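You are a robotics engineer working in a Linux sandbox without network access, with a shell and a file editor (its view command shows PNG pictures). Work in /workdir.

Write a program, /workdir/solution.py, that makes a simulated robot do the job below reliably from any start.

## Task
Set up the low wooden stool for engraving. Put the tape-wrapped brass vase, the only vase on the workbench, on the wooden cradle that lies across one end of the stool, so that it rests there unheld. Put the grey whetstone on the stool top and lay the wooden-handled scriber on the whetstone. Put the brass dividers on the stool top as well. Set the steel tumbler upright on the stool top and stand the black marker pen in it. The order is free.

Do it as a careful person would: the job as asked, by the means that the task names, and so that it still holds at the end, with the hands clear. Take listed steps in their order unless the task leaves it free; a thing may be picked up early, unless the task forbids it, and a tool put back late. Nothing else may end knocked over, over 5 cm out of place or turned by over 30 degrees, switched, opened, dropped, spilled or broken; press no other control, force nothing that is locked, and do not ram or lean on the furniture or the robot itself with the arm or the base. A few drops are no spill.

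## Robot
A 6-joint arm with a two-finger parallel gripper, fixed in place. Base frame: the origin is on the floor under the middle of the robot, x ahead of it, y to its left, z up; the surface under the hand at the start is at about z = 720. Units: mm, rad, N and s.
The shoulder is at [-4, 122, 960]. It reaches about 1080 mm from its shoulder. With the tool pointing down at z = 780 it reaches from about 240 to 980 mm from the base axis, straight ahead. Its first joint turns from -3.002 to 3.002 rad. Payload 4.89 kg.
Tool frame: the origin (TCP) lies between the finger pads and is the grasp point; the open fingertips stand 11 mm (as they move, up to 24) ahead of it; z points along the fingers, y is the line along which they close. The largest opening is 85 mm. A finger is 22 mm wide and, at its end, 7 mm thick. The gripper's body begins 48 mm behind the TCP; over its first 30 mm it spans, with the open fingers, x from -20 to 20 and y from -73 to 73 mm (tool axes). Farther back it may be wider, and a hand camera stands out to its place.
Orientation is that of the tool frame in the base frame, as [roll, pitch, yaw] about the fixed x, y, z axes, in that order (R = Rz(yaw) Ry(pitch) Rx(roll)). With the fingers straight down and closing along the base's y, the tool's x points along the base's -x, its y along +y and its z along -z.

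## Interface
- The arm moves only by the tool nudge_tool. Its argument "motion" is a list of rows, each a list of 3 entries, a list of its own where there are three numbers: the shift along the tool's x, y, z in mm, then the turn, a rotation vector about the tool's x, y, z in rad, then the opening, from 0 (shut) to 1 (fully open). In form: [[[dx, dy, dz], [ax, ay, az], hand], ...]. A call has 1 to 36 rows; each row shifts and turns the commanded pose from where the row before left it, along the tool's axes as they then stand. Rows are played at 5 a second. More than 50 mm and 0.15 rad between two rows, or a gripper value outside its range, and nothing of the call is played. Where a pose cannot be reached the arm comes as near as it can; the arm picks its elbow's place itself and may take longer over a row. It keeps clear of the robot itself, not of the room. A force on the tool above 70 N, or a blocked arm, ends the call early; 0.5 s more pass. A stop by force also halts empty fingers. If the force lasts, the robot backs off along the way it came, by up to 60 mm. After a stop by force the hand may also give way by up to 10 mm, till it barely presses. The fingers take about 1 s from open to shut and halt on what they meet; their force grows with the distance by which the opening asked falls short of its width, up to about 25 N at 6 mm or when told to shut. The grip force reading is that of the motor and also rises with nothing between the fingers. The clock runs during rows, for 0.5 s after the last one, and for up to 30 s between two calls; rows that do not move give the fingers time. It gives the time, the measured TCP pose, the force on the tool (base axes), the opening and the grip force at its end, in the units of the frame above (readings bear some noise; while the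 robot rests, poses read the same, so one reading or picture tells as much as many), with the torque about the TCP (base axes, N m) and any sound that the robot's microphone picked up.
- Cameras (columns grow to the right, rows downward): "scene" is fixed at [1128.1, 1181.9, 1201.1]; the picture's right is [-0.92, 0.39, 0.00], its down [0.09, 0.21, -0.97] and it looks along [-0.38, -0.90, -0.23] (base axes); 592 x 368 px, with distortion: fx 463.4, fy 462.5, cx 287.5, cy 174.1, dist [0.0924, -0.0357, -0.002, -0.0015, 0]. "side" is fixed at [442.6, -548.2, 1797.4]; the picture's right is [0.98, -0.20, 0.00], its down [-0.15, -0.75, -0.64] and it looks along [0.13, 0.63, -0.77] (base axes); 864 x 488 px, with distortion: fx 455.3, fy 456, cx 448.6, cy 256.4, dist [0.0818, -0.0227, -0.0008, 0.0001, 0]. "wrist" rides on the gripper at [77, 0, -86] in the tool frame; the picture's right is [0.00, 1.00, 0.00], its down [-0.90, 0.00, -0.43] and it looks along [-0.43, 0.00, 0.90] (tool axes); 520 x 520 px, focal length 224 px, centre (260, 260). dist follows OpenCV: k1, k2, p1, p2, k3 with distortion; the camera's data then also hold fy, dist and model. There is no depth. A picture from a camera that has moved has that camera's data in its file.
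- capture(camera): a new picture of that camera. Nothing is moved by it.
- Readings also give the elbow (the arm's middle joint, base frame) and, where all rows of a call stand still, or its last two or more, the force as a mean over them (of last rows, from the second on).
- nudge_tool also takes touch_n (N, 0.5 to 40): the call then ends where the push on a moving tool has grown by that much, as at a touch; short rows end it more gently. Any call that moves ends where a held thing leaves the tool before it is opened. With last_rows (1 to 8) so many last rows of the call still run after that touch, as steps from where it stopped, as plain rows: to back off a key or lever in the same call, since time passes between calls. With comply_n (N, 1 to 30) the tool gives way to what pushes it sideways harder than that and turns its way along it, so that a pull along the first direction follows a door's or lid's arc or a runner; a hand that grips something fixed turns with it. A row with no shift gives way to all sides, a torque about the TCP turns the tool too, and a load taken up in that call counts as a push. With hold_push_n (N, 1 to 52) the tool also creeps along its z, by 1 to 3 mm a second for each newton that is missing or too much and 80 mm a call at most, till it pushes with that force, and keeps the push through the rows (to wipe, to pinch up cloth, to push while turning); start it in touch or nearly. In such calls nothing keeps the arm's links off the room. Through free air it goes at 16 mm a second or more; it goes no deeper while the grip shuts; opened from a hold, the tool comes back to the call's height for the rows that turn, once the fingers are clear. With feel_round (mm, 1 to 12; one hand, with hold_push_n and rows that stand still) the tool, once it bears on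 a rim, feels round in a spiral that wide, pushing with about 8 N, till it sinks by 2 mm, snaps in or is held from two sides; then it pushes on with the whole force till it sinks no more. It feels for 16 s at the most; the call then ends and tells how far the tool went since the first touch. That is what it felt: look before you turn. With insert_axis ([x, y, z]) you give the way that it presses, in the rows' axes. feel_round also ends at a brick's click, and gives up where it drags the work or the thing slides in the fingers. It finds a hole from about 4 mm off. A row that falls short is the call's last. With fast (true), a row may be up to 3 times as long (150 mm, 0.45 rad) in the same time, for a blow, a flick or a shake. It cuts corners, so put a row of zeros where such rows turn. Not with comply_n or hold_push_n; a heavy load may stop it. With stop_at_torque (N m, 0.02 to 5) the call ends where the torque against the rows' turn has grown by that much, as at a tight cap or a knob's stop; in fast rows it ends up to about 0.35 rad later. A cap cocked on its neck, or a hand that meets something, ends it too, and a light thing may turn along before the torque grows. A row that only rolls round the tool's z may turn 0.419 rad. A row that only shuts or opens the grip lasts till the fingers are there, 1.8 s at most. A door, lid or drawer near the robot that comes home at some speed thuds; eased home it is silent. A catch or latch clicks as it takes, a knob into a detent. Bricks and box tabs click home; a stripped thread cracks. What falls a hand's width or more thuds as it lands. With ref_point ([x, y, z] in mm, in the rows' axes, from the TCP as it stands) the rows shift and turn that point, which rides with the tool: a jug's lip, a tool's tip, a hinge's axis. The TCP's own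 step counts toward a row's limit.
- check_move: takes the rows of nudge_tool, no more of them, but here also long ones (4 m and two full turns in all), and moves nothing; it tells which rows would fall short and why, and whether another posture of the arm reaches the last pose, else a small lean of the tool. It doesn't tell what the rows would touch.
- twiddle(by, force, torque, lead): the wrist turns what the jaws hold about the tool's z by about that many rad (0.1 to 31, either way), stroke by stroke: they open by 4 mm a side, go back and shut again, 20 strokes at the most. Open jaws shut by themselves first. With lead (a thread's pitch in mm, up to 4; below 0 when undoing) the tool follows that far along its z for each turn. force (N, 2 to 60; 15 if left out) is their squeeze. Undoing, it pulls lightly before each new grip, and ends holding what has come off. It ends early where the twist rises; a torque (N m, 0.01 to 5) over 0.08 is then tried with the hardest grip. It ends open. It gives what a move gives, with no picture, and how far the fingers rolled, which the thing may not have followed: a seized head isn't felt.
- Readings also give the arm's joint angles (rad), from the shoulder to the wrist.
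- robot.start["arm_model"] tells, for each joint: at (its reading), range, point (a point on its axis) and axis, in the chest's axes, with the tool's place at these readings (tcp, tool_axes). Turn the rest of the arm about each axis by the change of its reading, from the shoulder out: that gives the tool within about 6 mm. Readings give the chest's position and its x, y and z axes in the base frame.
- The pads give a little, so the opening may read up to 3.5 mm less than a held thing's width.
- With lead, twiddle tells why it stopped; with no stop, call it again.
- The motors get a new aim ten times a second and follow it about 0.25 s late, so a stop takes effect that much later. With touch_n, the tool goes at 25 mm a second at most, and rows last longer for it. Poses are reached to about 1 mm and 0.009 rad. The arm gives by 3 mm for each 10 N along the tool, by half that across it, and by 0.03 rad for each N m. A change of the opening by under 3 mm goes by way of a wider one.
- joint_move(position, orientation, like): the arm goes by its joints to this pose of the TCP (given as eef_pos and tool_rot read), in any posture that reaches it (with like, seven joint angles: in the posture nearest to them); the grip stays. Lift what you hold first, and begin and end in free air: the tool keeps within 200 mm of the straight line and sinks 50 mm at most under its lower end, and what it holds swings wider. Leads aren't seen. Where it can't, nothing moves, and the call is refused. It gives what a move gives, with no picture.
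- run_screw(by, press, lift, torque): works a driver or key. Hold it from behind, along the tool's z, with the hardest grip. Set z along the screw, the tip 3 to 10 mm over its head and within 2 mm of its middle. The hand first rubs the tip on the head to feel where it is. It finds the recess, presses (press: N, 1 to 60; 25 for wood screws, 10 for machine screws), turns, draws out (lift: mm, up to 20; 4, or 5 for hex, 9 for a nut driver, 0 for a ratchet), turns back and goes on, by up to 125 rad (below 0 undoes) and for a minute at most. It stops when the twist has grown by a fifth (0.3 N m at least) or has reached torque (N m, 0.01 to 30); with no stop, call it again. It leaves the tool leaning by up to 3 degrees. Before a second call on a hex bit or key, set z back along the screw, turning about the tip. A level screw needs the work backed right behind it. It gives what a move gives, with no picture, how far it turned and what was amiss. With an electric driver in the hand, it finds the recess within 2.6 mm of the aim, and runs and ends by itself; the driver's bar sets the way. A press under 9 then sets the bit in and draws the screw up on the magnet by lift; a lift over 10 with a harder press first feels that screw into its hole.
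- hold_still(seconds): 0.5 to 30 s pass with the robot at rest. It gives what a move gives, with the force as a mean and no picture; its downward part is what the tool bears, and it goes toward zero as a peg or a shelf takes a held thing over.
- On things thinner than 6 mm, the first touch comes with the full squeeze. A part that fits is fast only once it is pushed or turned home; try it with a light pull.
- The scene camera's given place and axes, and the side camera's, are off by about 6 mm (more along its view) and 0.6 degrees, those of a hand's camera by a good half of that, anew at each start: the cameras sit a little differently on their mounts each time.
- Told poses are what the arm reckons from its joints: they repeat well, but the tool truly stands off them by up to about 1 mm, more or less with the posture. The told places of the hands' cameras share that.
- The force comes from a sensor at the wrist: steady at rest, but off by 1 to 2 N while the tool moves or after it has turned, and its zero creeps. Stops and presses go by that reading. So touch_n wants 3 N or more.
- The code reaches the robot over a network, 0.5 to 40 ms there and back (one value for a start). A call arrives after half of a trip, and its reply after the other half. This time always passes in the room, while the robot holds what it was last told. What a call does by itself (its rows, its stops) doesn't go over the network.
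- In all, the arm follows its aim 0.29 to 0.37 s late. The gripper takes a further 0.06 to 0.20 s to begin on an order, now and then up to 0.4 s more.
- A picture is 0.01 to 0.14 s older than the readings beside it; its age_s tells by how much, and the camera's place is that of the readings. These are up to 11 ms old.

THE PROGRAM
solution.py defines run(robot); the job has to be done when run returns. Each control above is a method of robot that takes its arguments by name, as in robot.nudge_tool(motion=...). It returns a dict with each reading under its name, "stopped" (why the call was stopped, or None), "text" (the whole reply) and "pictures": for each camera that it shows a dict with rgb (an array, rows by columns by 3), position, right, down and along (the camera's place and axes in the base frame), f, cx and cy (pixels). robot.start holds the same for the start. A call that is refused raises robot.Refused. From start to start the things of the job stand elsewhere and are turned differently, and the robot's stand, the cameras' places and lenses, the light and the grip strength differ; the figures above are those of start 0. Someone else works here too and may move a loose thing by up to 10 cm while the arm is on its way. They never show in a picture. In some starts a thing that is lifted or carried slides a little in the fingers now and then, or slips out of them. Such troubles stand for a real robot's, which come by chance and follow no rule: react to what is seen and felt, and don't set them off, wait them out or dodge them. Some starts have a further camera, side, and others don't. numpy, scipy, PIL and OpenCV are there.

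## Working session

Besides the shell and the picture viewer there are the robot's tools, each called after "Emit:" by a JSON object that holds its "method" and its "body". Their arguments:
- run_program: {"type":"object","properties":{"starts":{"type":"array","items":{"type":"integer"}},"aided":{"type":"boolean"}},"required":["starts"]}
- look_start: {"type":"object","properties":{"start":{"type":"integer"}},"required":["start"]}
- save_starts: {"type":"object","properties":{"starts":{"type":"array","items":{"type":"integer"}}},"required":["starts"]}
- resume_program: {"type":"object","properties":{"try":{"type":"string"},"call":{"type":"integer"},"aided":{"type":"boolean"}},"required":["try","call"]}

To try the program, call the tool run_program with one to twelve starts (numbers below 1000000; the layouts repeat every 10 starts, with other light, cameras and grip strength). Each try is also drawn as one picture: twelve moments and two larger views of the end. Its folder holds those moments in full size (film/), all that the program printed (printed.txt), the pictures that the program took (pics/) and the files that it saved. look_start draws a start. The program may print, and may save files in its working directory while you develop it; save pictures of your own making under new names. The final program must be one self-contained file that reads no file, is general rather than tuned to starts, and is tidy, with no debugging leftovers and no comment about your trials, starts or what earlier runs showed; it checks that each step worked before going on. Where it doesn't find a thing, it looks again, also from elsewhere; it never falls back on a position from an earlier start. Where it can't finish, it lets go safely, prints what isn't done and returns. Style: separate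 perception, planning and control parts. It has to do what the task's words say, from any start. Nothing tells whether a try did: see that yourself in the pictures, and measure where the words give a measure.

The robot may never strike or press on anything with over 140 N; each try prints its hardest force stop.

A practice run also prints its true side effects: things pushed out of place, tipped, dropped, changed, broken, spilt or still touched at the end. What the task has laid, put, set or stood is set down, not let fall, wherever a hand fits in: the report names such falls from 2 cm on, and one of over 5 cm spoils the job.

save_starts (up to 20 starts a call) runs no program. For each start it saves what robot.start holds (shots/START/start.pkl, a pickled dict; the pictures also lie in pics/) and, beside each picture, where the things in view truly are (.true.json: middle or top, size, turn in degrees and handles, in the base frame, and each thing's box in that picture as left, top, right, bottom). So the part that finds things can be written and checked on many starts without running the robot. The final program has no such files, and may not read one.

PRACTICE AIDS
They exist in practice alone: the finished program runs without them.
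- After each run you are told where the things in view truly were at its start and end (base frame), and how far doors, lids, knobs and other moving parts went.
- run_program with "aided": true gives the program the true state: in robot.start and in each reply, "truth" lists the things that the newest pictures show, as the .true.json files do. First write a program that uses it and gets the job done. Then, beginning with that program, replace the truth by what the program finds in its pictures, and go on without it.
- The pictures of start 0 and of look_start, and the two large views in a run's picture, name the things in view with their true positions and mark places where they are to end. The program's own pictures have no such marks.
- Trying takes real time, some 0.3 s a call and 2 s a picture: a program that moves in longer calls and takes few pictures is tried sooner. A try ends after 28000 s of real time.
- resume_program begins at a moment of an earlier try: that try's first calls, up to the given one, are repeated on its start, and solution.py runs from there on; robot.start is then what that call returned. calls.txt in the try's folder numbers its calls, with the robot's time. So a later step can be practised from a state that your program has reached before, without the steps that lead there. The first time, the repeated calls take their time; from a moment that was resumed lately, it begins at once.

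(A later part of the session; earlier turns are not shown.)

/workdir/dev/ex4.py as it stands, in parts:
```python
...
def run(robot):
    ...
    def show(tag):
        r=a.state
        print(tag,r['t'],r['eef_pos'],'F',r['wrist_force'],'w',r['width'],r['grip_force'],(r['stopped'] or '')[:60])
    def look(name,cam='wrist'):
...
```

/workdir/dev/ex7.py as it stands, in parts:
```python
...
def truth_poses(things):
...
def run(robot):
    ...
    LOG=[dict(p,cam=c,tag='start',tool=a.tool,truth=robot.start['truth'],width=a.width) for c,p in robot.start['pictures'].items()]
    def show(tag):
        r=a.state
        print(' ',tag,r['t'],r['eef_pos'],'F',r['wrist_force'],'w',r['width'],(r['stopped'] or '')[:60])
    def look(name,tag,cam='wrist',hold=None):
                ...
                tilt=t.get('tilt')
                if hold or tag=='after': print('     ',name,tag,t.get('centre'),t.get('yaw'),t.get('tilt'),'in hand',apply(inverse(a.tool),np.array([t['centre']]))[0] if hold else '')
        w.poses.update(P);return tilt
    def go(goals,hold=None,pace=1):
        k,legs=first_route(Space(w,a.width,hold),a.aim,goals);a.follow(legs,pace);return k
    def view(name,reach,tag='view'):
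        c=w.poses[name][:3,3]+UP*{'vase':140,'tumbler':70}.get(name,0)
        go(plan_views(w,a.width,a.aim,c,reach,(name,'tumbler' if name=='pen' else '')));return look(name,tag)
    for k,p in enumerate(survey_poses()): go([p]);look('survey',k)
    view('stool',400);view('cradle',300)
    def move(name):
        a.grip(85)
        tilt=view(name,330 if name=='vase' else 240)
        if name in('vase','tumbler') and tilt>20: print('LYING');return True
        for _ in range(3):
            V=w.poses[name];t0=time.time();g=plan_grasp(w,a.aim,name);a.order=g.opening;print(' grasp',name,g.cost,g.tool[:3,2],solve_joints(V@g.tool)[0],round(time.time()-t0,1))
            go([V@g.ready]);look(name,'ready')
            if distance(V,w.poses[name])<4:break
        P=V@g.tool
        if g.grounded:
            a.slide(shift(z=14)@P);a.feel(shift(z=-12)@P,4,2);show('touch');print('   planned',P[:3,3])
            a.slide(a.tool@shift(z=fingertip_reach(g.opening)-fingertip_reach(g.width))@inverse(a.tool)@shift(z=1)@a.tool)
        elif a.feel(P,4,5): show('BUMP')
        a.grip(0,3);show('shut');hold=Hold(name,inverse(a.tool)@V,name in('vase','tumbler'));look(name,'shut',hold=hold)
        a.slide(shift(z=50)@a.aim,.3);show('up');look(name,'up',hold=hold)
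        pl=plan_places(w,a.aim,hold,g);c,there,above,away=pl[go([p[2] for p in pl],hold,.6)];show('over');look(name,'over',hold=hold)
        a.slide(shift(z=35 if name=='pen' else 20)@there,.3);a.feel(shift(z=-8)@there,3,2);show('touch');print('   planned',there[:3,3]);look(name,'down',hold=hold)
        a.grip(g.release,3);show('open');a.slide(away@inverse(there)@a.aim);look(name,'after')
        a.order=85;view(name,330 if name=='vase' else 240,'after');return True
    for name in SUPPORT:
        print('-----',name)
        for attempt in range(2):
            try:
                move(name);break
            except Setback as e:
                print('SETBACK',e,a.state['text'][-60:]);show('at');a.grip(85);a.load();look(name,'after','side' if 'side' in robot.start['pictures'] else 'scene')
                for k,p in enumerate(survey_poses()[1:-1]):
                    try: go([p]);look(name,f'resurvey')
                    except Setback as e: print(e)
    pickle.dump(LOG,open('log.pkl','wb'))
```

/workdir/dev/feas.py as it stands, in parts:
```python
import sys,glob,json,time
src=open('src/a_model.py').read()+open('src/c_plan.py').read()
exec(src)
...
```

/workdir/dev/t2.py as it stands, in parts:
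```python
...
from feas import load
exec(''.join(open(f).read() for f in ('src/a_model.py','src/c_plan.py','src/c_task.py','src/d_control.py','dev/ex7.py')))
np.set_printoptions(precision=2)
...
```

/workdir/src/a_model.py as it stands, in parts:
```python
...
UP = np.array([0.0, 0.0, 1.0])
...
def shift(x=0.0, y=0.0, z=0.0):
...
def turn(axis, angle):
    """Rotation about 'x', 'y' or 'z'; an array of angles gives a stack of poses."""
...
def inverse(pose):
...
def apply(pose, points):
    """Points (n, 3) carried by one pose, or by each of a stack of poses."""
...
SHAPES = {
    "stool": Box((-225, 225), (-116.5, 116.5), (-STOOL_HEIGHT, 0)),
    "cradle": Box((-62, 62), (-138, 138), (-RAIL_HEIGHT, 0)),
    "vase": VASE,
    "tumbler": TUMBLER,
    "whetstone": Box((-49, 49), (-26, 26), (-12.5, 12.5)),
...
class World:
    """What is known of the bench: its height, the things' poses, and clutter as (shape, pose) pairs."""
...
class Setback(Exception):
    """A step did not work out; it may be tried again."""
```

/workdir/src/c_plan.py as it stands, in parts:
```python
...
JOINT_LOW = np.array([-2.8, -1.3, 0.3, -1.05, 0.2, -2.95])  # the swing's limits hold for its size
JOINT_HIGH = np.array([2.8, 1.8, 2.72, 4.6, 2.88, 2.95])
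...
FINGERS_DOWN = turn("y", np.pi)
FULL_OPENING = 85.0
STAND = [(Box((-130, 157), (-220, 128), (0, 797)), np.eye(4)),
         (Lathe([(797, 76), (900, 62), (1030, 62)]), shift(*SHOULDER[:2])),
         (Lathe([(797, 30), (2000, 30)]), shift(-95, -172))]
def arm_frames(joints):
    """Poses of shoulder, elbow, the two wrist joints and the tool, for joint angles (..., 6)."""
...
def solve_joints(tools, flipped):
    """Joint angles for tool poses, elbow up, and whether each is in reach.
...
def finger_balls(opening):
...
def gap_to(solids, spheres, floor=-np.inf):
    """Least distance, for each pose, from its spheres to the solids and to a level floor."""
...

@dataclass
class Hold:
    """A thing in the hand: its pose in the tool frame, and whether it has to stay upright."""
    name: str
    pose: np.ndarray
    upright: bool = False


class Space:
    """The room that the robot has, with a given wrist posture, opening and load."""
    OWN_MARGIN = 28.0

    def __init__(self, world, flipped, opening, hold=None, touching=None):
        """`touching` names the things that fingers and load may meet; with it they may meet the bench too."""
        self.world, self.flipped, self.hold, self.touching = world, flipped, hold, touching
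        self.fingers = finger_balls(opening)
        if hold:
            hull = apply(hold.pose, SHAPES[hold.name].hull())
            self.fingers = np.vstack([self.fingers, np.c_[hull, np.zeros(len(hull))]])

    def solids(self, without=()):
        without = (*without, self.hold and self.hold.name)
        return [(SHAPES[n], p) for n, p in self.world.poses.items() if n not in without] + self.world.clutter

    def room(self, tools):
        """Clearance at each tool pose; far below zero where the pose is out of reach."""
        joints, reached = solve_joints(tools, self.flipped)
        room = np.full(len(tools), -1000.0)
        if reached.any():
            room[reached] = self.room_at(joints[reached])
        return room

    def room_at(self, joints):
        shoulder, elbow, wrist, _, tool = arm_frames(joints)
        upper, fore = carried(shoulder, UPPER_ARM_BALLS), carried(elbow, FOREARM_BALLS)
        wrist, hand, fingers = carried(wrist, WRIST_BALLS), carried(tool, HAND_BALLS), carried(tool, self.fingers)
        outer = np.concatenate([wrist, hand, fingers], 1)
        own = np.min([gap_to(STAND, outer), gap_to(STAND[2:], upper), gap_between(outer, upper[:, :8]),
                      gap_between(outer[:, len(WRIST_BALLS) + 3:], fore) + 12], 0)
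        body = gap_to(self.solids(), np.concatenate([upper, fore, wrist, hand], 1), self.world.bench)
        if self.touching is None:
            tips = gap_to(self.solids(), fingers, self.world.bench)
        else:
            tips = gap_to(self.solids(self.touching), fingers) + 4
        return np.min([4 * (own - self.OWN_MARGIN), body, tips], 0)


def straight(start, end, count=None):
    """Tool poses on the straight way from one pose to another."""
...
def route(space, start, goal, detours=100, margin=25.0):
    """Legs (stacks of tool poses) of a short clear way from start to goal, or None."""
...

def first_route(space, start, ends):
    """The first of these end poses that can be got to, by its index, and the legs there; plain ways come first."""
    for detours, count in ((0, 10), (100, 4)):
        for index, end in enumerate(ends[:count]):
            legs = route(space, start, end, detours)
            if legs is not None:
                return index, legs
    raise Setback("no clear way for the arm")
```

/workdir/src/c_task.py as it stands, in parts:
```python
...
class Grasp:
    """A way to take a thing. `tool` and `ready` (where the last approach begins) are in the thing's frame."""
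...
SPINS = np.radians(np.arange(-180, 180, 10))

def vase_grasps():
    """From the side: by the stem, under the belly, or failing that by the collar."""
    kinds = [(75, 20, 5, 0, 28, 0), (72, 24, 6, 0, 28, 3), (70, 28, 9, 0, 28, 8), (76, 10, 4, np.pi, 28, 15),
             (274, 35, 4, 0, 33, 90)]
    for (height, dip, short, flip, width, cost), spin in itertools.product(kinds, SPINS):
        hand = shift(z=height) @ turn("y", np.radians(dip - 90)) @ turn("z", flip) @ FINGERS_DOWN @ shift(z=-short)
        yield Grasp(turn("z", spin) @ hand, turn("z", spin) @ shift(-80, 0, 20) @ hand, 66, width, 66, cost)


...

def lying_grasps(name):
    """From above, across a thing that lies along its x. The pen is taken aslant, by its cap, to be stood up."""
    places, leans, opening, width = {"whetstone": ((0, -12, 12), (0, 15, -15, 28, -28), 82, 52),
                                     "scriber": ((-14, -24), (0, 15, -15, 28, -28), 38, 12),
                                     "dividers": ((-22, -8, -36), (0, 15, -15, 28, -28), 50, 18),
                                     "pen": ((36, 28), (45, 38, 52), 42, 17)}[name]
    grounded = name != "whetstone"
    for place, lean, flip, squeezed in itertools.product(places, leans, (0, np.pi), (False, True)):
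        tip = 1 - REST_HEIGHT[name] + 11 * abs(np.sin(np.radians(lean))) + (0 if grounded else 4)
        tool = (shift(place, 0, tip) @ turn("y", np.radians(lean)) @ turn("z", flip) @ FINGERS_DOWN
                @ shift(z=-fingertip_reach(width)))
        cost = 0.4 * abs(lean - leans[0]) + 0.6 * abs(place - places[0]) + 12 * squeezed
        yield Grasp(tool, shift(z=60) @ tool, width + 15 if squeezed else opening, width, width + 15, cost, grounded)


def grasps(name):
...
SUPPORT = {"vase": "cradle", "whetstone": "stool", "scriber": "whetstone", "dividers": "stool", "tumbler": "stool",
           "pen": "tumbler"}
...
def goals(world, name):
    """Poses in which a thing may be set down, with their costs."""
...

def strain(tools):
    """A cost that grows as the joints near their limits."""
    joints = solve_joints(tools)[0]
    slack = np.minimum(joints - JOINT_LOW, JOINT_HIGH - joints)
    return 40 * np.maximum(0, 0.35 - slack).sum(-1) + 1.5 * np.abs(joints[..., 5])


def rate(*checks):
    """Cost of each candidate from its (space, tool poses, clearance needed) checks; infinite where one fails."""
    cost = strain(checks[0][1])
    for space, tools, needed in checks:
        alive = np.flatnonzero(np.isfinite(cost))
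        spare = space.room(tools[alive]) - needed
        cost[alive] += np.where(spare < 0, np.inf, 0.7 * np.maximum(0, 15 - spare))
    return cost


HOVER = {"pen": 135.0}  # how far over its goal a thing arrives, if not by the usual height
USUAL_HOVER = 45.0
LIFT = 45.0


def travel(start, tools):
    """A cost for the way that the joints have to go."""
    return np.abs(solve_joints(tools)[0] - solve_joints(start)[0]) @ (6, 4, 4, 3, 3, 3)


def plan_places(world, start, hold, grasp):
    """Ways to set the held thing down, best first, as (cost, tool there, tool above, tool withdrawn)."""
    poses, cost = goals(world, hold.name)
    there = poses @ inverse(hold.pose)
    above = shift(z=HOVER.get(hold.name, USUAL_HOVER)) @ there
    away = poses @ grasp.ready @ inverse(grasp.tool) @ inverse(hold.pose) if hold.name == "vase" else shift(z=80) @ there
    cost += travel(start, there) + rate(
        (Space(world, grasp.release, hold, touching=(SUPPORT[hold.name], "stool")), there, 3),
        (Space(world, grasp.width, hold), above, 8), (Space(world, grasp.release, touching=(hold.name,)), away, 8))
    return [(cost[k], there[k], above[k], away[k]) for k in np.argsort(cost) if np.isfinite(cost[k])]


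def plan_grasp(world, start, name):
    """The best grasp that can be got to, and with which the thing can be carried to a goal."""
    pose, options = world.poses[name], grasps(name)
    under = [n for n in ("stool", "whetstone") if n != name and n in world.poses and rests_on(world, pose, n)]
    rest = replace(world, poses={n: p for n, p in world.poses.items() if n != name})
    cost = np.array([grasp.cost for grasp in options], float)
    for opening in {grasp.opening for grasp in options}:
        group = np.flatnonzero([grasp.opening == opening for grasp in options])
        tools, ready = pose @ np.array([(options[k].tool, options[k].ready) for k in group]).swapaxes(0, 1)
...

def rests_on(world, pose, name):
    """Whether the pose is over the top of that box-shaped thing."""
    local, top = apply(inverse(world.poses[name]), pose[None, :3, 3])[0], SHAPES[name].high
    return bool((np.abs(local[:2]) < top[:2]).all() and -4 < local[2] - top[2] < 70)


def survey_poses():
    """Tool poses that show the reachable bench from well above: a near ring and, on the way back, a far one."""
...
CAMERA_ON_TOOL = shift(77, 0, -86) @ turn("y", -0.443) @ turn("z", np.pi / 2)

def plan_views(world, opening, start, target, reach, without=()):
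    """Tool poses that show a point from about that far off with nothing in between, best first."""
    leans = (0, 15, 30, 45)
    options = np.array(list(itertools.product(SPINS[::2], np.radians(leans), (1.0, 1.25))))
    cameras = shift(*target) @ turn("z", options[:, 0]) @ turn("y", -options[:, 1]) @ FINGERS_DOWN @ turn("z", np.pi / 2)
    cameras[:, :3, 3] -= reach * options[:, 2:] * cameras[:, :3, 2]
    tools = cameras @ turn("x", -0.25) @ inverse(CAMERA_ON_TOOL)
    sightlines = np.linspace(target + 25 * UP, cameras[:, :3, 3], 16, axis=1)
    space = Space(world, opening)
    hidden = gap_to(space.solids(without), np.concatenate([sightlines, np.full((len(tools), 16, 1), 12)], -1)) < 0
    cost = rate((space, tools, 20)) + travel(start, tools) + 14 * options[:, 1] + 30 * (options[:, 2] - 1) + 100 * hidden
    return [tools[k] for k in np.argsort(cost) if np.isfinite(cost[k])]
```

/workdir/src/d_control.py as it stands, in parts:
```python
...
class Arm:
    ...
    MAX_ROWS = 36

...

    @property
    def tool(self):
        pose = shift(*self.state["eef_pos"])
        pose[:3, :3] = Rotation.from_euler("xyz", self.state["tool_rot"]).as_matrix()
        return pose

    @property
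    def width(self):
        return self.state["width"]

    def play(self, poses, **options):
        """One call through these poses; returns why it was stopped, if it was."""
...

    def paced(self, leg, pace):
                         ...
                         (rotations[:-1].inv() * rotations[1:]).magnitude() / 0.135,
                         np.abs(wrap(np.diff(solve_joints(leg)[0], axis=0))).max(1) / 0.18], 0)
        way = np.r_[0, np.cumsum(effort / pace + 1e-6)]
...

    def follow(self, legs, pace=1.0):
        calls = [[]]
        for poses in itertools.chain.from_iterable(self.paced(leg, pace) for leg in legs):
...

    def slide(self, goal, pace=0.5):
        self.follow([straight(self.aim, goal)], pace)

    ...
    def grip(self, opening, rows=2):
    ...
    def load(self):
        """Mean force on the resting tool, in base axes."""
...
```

```bash
cd /workdir; python - <<'E'
s=open('src/c_plan.py').read()
i=s.index("def first_route")
s=s[:i]+'''@dataclass
class Crossing:
    """A move by the joints that swings the level hand through the wrist's straight position, into its other posture."""
    joints: np.ndarray


def crossings(flipped):
    """Joint angles (place, step, 6) along such swings, at places all round."""
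    pan, lift, bend = np.array(list(itertools.product(np.arange(-1.2, 1.3, 0.2), (-0.1, 0.15, 0.4), (1.0, 1.3, 1.6, 1.9)))).T
    swings = np.linspace(0.4, -0.4, 7) * (-1 if flipped else 1)
    columns = pan[:, None], lift[:, None], bend[:, None], (lift + bend - np.pi / 2)[:, None], swings, 0.0
    return np.stack(np.broadcast_arrays(*columns), -1)


def journey(space, start, goal, flipped, detours=100):
    """A clear way from start, in the space's wrist posture, to goal in the given one; or None."""
    if flipped == space.flipped:
        return route(space, start, goal, detours)
    beyond = replace(space, flipped=flipped)
    swings = crossings(space.flipped)
    ends = arm_frames(swings[:, [0, -1]])[-1]
    cost = travel(solve_joints(start, space.flipped)[0], swings[:, 0]) + travel(swings[:, -1], solve_joints(goal, flipped)[0])
    cost += 0.02 * ends[:, 0, 2, 3]
    clear = (k for k in np.argsort(cost) if space.room_at(swings[k]).min() > 45)
    for k in itertools.islice(clear, 6):
        before = route(space, start, ends[k, 0], detours // 3)
        after = None if before is None else route(beyond, ends[k, 1], goal, detours // 3)
        if after is not None:
            return [*before, Crossing(swings[k, -1]), *after]
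    return None


def travel(joints, others):
    """A cost for the way that the joints have to go."""
    return np.abs(joints - others) @ (6, 4, 4, 3, 3, 3)


def first_journey(space, start, ends):
    """The first of these (tool pose, flipped) ends that can be got to, by its index, and the way there."""
    for detours, count in ((0, 10), (100, 4)):
        for index, end in enumerate(ends[:count]):
            way = journey(space, start, *end, detours)
            if way is not None:
                return index, way
    raise Setback("no clear way for the arm")


'''
i=s.index("class Space:");j=s.index("    def solids(")
s=s[:i]+'''@dataclass
class Space:
    """The room that the robot has, with a given wrist posture, opening and load."""
    world: World
    flipped: bool
    opening: float
    hold: Hold = None
    touching: tuple = None  # what fingers and load may meet; if given, they may meet the bench too

    def __post_init__(self):
        self.fingers = finger_balls(self.opening)
        if self.hold:
            hull = apply(self.hold.pose, SHAPES[self.hold.name].hull())
            self.fingers = np.vstack([self.fingers, np.c_[hull, np.zeros(len(hull))]])

'''+s[j:]
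s=s.replace("self.OWN_MARGIN","OWN_MARGIN").replace("FULL_OPENING = 85.0\n","FULL_OPENING = 85.0\nOWN_MARGIN = 28.0  # the arm keeps this far from itself and its stand\n")
open('src/c_plan.py','w').write(s)

s=open('src/c_task.py').read()
i=s.index("def vase_grasps");j=s.index("def lying_grasps")
s=s[:i]+'''def from_the_side(height, dip, depth, camera_up=True):
    """The tool at a round thing's axis, pointing along x and down by dip degrees, with the axis that deep in the hand."""
    return shift(z=height) @ turn("y", np.radians(dip - 90)) @ turn("z", np.pi * camera_up) @ FINGERS_DOWN @ shift(z=depth)


def vase_grasps():
    """By the stem, level and deep in the hand so that the belly rests on the fingers; failing that, aslant."""
    kinds = [(from_the_side(72, 0, 23), 33, 0), (from_the_side(75, 20, 0, False), 28, 60),
             (from_the_side(71, 27, -5, False), 28, 70), (from_the_side(274, 35, -4, False), 33, 140)]
    for (hand, width, cost), spin in itertools.product(kinds, SPINS):
        yield Grasp(turn("z", spin) @ hand, turn("z", spin) @ shift(-95, 0, 20) @ hand, 66, width, 66, cost)


def tumbler_grasps():
    """Round the narrow lower part, so that it seats in the fingers; failing that, by the rim with one finger inside."""
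    for (height, dip, depth), spin in itertools.product(((42, 15, 2), (44, 22, -3)), SPINS):
        hand = from_the_side(height, dip, depth)
        yield Grasp(turn("z", spin) @ hand, turn("z", spin) @ shift(-85, 0, 25) @ hand, FULL_OPENING, 70, FULL_OPENING, dip - 15)
    for spin, lean, flip in itertools.product(SPINS[::2], (0, 15, -15, 30, -30), (0, np.pi)):
        tool = (turn("z", spin) @ shift(0, 38.6, 96 + abs(lean) / 6) @ turn("x", -0.08) @ turn("y", np.radians(lean))
                @ turn("z", flip) @ FINGERS_DOWN @ shift(z=-12))
        yield Grasp(tool, shift(z=75) @ tool, 30, 7, 24, 80 + 0.3 * abs(lean))


'''+s[j:]
i=s.index("def strain");j=s.index("def rests_on")
s=s[:i]+'''def rate(*checks):
    """Cost of each candidate from its (space, tool poses, clearance needed) checks; infinite where one fails."""
    joints = solve_joints(checks[0][1], checks[0][0].flipped)[0]
    joints[:, 4] = np.abs(joints[:, 4])
    slack = np.minimum(joints - JOINT_LOW, JOINT_HIGH - joints)
    cost = 40 * np.maximum(0, 0.35 - slack).sum(-1) + 1.5 * np.abs(joints[:, 5])
    for space, tools, needed in checks:
        alive = np.flatnonzero(np.isfinite(cost))
        spare = space.room(tools[alive]) - needed
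        cost[alive] += np.where(spare < 0, np.inf, 0.7 * np.maximum(0, 15 - spare))
    return cost


HOVER = {"pen": 135.0}  # how far over its goal a thing arrives, if not by the usual height
USUAL_HOVER = 45.0
LIFT = 45.0


@dataclass
class Place:
    """A way to set a thing down: the tool at the goal, above it, and withdrawn afterwards."""
    cost: float
    flipped: bool
    there: np.ndarray
    above: np.ndarray
    away: np.ndarray


def plan_places(world, joints, hold, grasp):
    """Ways to set the held thing down, coming from these joint angles, best first."""
    poses, preference = goals(world, hold.name)
    there = poses @ inverse(hold.pose)
    above = shift(z=HOVER.get(hold.name, USUAL_HOVER)) @ there
    sideways = grasp.width > 25 and hold.upright
    away = there @ inverse(grasp.tool) @ grasp.ready if sideways else shift(z=80) @ there
    places = []
    for flipped in (False, True)[:1 + sideways]:
        cost = preference + travel(joints, solve_joints(there, flipped)[0]) + rate(
            (Space(world, flipped, grasp.release, hold, (SUPPORT[hold.name], "stool")), there, 3),
            (Space(world, flipped, grasp.width, hold), above, 8),
            (Space(world, flipped, grasp.release, touching=(hold.name,)), away, 8))
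        places += [Place(cost[k], flipped, there[k], above[k], away[k]) for k in np.flatnonzero(np.isfinite(cost))]
    return sorted(places, key=lambda place: place.cost)


def plan_grasp(world, start, start_flipped, name):
    """The best grasp, and the wrist posture for it, that can be got to and lets the thing be carried to a goal."""
    pose, options = world.poses[name], grasps(name)
    under = [n for n in ("stool", "whetstone") if n != name and n in world.poses and rests_on(world, pose, n)]
    rest = replace(world, poses={n: p for n, p in world.poses.items() if n != name})
    takes = []
    for flipped, opening in itertools.product((False, True)[:1 + (name in ("vase", "tumbler"))], {g.opening for g in options}):
        group = [grasp for grasp in options if grasp.opening == opening]
        tools, ready = pose @ np.array([(grasp.tool, grasp.ready) for grasp in group]).swapaxes(0, 1)
        cost = rate((Space(world, flipped, opening, touching=(name, *under)), tools, 2),
                    (Space(world, flipped, opening), ready, 6), (Space(rest, flipped, opening), shift(z=70) @ tools, 6))
        takes += [(cost[k] + group[k].cost, group[k], flipped) for k in np.flatnonzero(np.isfinite(cost))]
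    takes.sort(key=lambda take: take[0])
    for detours, batch in itertools.product((0, 100), range(0, min(len(takes), 48), 8)):
        plans = [(cost + place.cost, grasp, flipped, place) for cost, grasp, flipped in takes[batch:batch + 8]
                 for place in plan_places(world, solve_joints(pose @ grasp.tool, flipped)[0], grasp.hold(name), grasp)[:1]]
        for _, grasp, flipped, place in sorted(plans, key=lambda plan: plan[0])[:2 if detours else 8]:
            laden, empty = Space(world, flipped, grasp.width, grasp.hold(name)), Space(world, start_flipped, grasp.opening)
            if (journey(laden, shift(z=LIFT) @ pose @ grasp.tool, place.above, place.flipped, detours) is not None
                    and journey(empty, start, pose @ grasp.ready, flipped) is not None):
                return grasp, flipped
    raise Setback(f"no way to take the {name}")


'''+s[j:]
i=s.index("def plan_views")
s=s[:i]+'''def plan_views(space, joints, target, reach, without=()):
    """(Tool pose, flipped) pairs that show a point from about that far off with nothing in between, best first."""
    options = np.array(list(itertools.product(SPINS[::2], np.radians((0, 15, 30, 45)), (1.0, 1.25))))
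    cameras = shift(*target) @ turn("z", options[:, 0]) @ turn("y", -options[:, 1]) @ FINGERS_DOWN @ turn("z", np.pi / 2)
    cameras[:, :3, 3] -= reach * options[:, 2:] * cameras[:, :3, 2]
    tools = cameras @ turn("x", -0.25) @ inverse(CAMERA_ON_TOOL)
    sightlines = np.linspace(target + 25 * UP, cameras[:, :3, 3], 16, axis=1)
    hidden = gap_to(space.solids(without), np.concatenate([sightlines, np.full((len(tools), 16, 1), 12)], -1)) < 0
    preference = 14 * options[:, 1] + 30 * (options[:, 2] - 1) + 100 * hidden
    views = []
    for flipped in (False, True):
        cost = preference + rate((replace(space, flipped=flipped), tools, 20)) + travel(joints, solve_joints(tools, flipped)[0])
        views += [(cost[k] + 25 * flipped, tools[k], flipped) for k in np.flatnonzero(np.isfinite(cost))]
    return [view[1:] for view in sorted(views, key=lambda view: view[0])]


'''
open('src/c_task.py','w').write(s)

s=open('src/d_control.py').read()
s=s.replace('''    def play(self''','''    @property
    def joints(self):
        return np.delete(self.state["joint angles"], 2)

    @property
    def flipped(self):
        return bool(self.joints[4] < 0)

    def play(self''',1)
s=s.replace("solve_joints(leg)[0]","solve_joints(leg, self.flipped)[0]")
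s=s.replace('''    def follow(self, legs, pace=1.0):
        calls''','''    def follow(self, way, pace=1.0):
        for by_joints, legs in itertools.groupby(way, key=lambda leg: isinstance(leg, Crossing)):
            if by_joints:
                self.cross(next(legs))
            else:
                self.glide(legs, pace)

    def cross(self, crossing):
        goal = arm_frames(crossing.joints)[-1]
        try:
            self.state = self.robot.joint_move(position=goal[:3, 3].tolist(), like=np.insert(crossing.joints, 2, 0).tolist(),
                                               orientation=Rotation.from_matrix(goal[:3, :3]).as_euler("xyz").tolist())
        except self.robot.Refused as refusal:
            raise Setback(f"a move was refused: {refusal}") from refusal
        self.aim = self.tool
        if self.state["stopped"] or np.abs(self.joints - crossing.joints).max() > 0.15:
            raise Setback("the wrist did not reach its other posture")

    def glide(self, legs, pace):
        calls''')
s=s.replace("self.follow([straight(self.aim, goal)], pace)","self.glide([straight(self.aim, goal)], pace)")
open('src/d_control.py','w').write(s)
E
cat > dev/t1.py <<'E'
import sys,time;sys.path.insert(0,'dev')
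from feas import load
exec(''.join(open(f).read() for f in ('src/a_model.py','src/c_plan.py','src/c_task.py','src/d_control.py','dev/ex7.py')))
for s in (0,1,2,3,4,15,6,7,8,9):
    w=World();w.poses=truth_poses(load(s));print('==',s)
    S=survey_poses();cur=S[-1];fl=False
    for name in sys.argv[1:] or SUPPORT:
        t=time.time();sp=Space(w,fl,85);v=plan_views(sp,solve_joints(cur,fl)[0],w.poses[name][:3,3],260,(name,));k,_=first_journey(sp,cur,v);cur,fl=v[k]
        g,fl=plan_grasp(w,cur,fl,name);t1=time.time()-t
        V=w.poses[name];q=solve_joints(V@g.tool,fl)[0]
        hold=g.hold(name);pl=plan_places(w,q,hold,g)
        n,legs=first_journey(Space(w,fl,g.width,hold),shift(z=LIFT)@V@g.tool,[(p.above,p.flipped) for p in pl]);p=pl[n]
        print(name,k,round(g.cost),g.opening,q,solve_joints(p.there,p.flipped)[0],round(p.cost),n,[l.joints if isinstance(l,Crossing) else l[-1,:3,3].round() for l in legs],round(t1,1),round(time.time()-t,1))
        w.poses[name]=p.there@hold.pose;cur,fl=p.away,p.flipped
E
python dev/t1.py vase tumbler | sed 's/array//g; s/  */ /g'
```

```text
== 0
vase 0 0 66 [-0.7 0.9 1.6 1. 1.9 0. ] [-0.2 1. 0.7 0.1 -0.7 0. ] 20 0 [([ 614., -58., 1088.]), ([-0.8, 0.4, 1.6, 0.4, -0.4, 0. ]), ([ 996., 170., 1130.])] 0.8 0.9
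tumbler 0 0 85.0 [ 0.6 1.2 0.9 0.2 -1.6 0. ] [ 0.1 0.5 1.5 0.1 -1.8 0.1] 20 0 [([ 774., 631., 1016.]), ([ 816., 130., 1061.])] 1.4 1.7
== 1
vase 0 0 66 [-0.4 0.8 2. 1.2 1. 0. ] [-0.1 0.8 1. 0.2 -0.8 0. ] 17 0 [([406., 140., 986.]), ([ 491., 205., 1099.]), ([-0.4, 0.1, 1.9, 0.5, -0.4, 0. ]), ([ 946., 220., 1130.])] 1.2 1.5
tumbler 0 0 85.0 [ 0.9 1.3 0.7 0.1 -1.4 -0. ] [ 0.2 0.5 1.5 0.1 -2.1 0.2] 24 0 [([ 766., 179., 1101.]), ([ 766., 179., 1061.])] 1.2 1.4
== 2
vase 0 0 66 [-0.2 0.9 1.8 1.1 1.9 0. ] [ 0.4 0.9 0.8 0.1 -1. 0. ] 21 0 [([354., 9., 926.]), ([ 315., 495., 1128.]), ([ 315., 495., 1088.]), ([ 0.4, 0.4, 1.6, 0.4, -0.4, 0. ]), ([ 807., 609., 1130.])] 0.9 1.2
tumbler 0 0 85.0 [ 1.3 0.8 1.9 0.8 -1.5 -0. ] [ 0.5 0.5 1.5 0.1 -1.6 0. ] 20 0 [([ 80., 711., 1016.]), ([ 697., 456., 1061.])] 1.5 1.8
== 3
vase 0 0 66 [-0.3 0.8 1.9 1.1 1.9 0. ] [-0.1 0.9 0.8 0.1 -0.6 0. ] 19 0 [([323., -24., 926.]), ([ 582., 258., 1201.]), ([-0.2, 0.4, 1.3, 0.1, -0.4, 0. ]), ([ 943., 223., 1130.])] 1.1 1.4
tumbler 0 0 85.0 [ 0.7 1. 1.3 0.5 -1.7 0. ] [ 0.2 0.4 1.6 0.2 -1.9 0.1] 19 0 [([ 666., 625., 1016.]), ([ 766., 180., 1061.])] 2.4 2.8
== 4
vase 0 0 66 [-0.7 1. 1.4 0.8 1.6 0. ] [-0.1 1. 0.6 0. -0.8 0. ] 19 0 [([ 441., -141., 876.]), ([ 623., 150., 1201.]), ([-0.4, 0.4, 1.3, 0.1, -0.4, 0. ]), ([ 996., 221., 1130.])] 1.0 1.2
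tumbler 0 0 85.0 [ 0.7 1.1 1.2 0.4 -1.9 0.1] [ 0.2 0.6 1.3 0. -2.1 0.2] 18 0 [([707., 587., 956.]), ([ 816., 179., 1101.]), ([ 816., 179., 1061.])] 1.3 1.6
== 15
vase 0 0 66 [-0.2 0.7 2.4 1.5 0.7 0. ] [-0.1 0.8 1. 0.2 -0.8 0. ] 18 0 [([ 442., 287., 1099.]), ([-0.2, 0.1, 1.9, 0.5, -0.4, 0. ]), ([ 946., 220., 1130.])] 2.4 2.5
tumbler 0 0 85.0 [ 0.7 1. 1.4 0.5 -1.6 0. ] [ 0.1 0.4 1.6 0.2 -1.7 0. ] 19 0 [([ 597., 649., 1016.]), ([ 766., 180., 1061.])] 1.3 1.6
== 6
vase 0 0 66 [-0.8 0.9 1.6 1. 1.3 0. ] [-0.4 0.9 0.8 0.1 -1. 0. ] 17 0 [([ 426., -117., 1046.]), ([ 593., 162., 1088.]), ([-0.4, 0.4, 1.6, 0.4, -0.4, 0. ]), ([1001., -140., 1130.])] 1.5 1.8
tumbler 0 0 85.0 [ 0.3 0.8 1.7 0.7 -1.2 -0.1] [-0.4 0.5 1.5 0.2 -1.5 -0. ] 20 0 [([ 675., 451., 1016.]), ([ 816., -171., 1061.])] 1.5 1.9
== 7
vase 0 0 66 [-0.3 0.8 2. 1.2 1.5 0. ] [-0.1 0.8 1. 0.2 -0.8 0. ] 18 0 [([293., 92., 986.]), ([ 442., 287., 1099.]), ([-0.2, 0.1, 1.9, 0.5, -0.4, 0. ]), ([ 946., 220., 1130.])] 1.3 1.6
tumbler 0 0 85.0 [ 0.7 1. 1.3 0.5 -1.6 0. ] [ 0.1 0.4 1.6 0.2 -1.7 0. ] 19 0 [([ 616., 663., 1016.]), ([ 766., 180., 1061.])] 1.4 1.8
== 8
vase 0 0 66 [-0.2 1. 1.5 0.9 1.8 0. ] [ 0. 0.9 0.7 0.1 -1.1 0. ] 18 0 [([429., 11., 986.]), ([ 520., 357., 1201.]), ([-0. , 0.4, 1.3, 0.1, -0.4, 0. ]), ([ 998., 268., 1130.])] 1.1 1.4
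tumbler 0 0 85.0 [ 0.9 0.9 1.6 0.6 -1.6 0. ] [ 0.1 0.5 1.5 0.1 -1.5 -0. ] 19 0 [([ 456., 688., 1016.]), ([ 816., 230., 1061.])] 1.5 1.8
== 9
vase 0 0 66 [-0.6 0.9 1.8 1.1 2. 0. ] [-0.1 0.9 0.8 0.1 -0.6 0. ] 20 0 [([569., -12., 990.]), ([-0.8, 0.4, 1.9, 0.7, -0.4, 0. ]), ([ 701., -147., 1080.]), ([ 943., 224., 1130.])] 0.8 1.1
tumbler 0 0 85.0 [ 1. 1. 1.2 0.4 -1.7 0. ] [ 0.2 0.4 1.6 0.2 -1.9 0.1] 21 0 [([438., 793., 846.]), ([ 766., 180., 1101.]), ([ 766., 180., 1061.])] 2.0 2.3
```

```bash
cd /workdir; python - <<'E'
s=open('dev/ex7.py').read()
s=s.replace("k,legs=first_route(Space(w,a.width,hold),a.aim,goals)","k,legs=first_journey(Space(w,a.flipped,a.width,hold),a.aim,goals)")
s=s.replace("plan_views(w,a.width,a.aim,c,reach","plan_views(Space(w,a.flipped,a.width),a.joints,c,reach").replace("go([p])","go([(p,False)])").replace("go([V@g.ready])","go([(V@g.ready,fl)])")
s=s.replace("g=plan_grasp(w,a.aim,name)","g,fl=plan_grasp(w,a.aim,a.flipped,name)").replace("solve_joints(V@g.tool)[0]","solve_joints(V@g.tool,fl)[0]")
s=s.replace("pl=plan_places(w,a.aim,hold,g);c,there,above,away=pl[go([p[2] for p in pl],hold,.6)];","pl=plan_places(w,a.joints,hold,g);p=pl[go([(p.above,p.flipped) for p in pl],hold,.6)];there,away=p.there,p.away;")
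s=s.replace("    for k,p in enumerate(survey_poses()): go","    for k,p in enumerate(survey_poses()*FULL): go").replace("    view('stool',400);view('cradle',300)","    if FULL: view('stool',400);view('cradle',300)")
s=s.replace("        a.grip(85)\n        tilt=view(name,330 if name=='vase' else 240)","        a.grip(85)\n        tilt=view(name,330 if name=='vase' else 240) if FULL else 0")
s=s.replace("a.order=85;view(name,330 if name=='vase' else 240,'after');return True","a.order=85\n        if FULL: view(name,330 if name=='vase' else 240,'after')")
s=s.replace("for name in SUPPORT:","for name in (SUPPORT if FULL else ('vase','tumbler')):").replace("range(2):\n            try","range(1+FULL):\n            try").replace("enumerate(survey_poses()[1:-1])","enumerate(survey_poses()[1:-1]*FULL)")
s=s.replace("KEY={","FULL=0\nKEY={")
s=s.replace("'w',r['width'],","'w',r['width'],r['grip_force'],")
s=s.replace("    def show(tag):","""    cross=a.cross
    def cr(c):
        t=a.state['t'];cross(c);print('  cross',round(a.state['t']-t,1),a.joints-c.joints,a.width)
    a.cross=cr
    def show(tag):""")
s=s.replace("if name in('vase','tumbler') and tilt>20","if name in('vase','tumbler') and tilt>20 or name=='pen' and not rests_on(w,w.poses['tumbler'],'stool')")
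open('dev/ex7.py','w').write(s)
E
cat src/a_model.py src/c_plan.py src/c_task.py src/d_control.py dev/ex7.py > solution.py; python -c "import solution"
```

```text
(no output)
```

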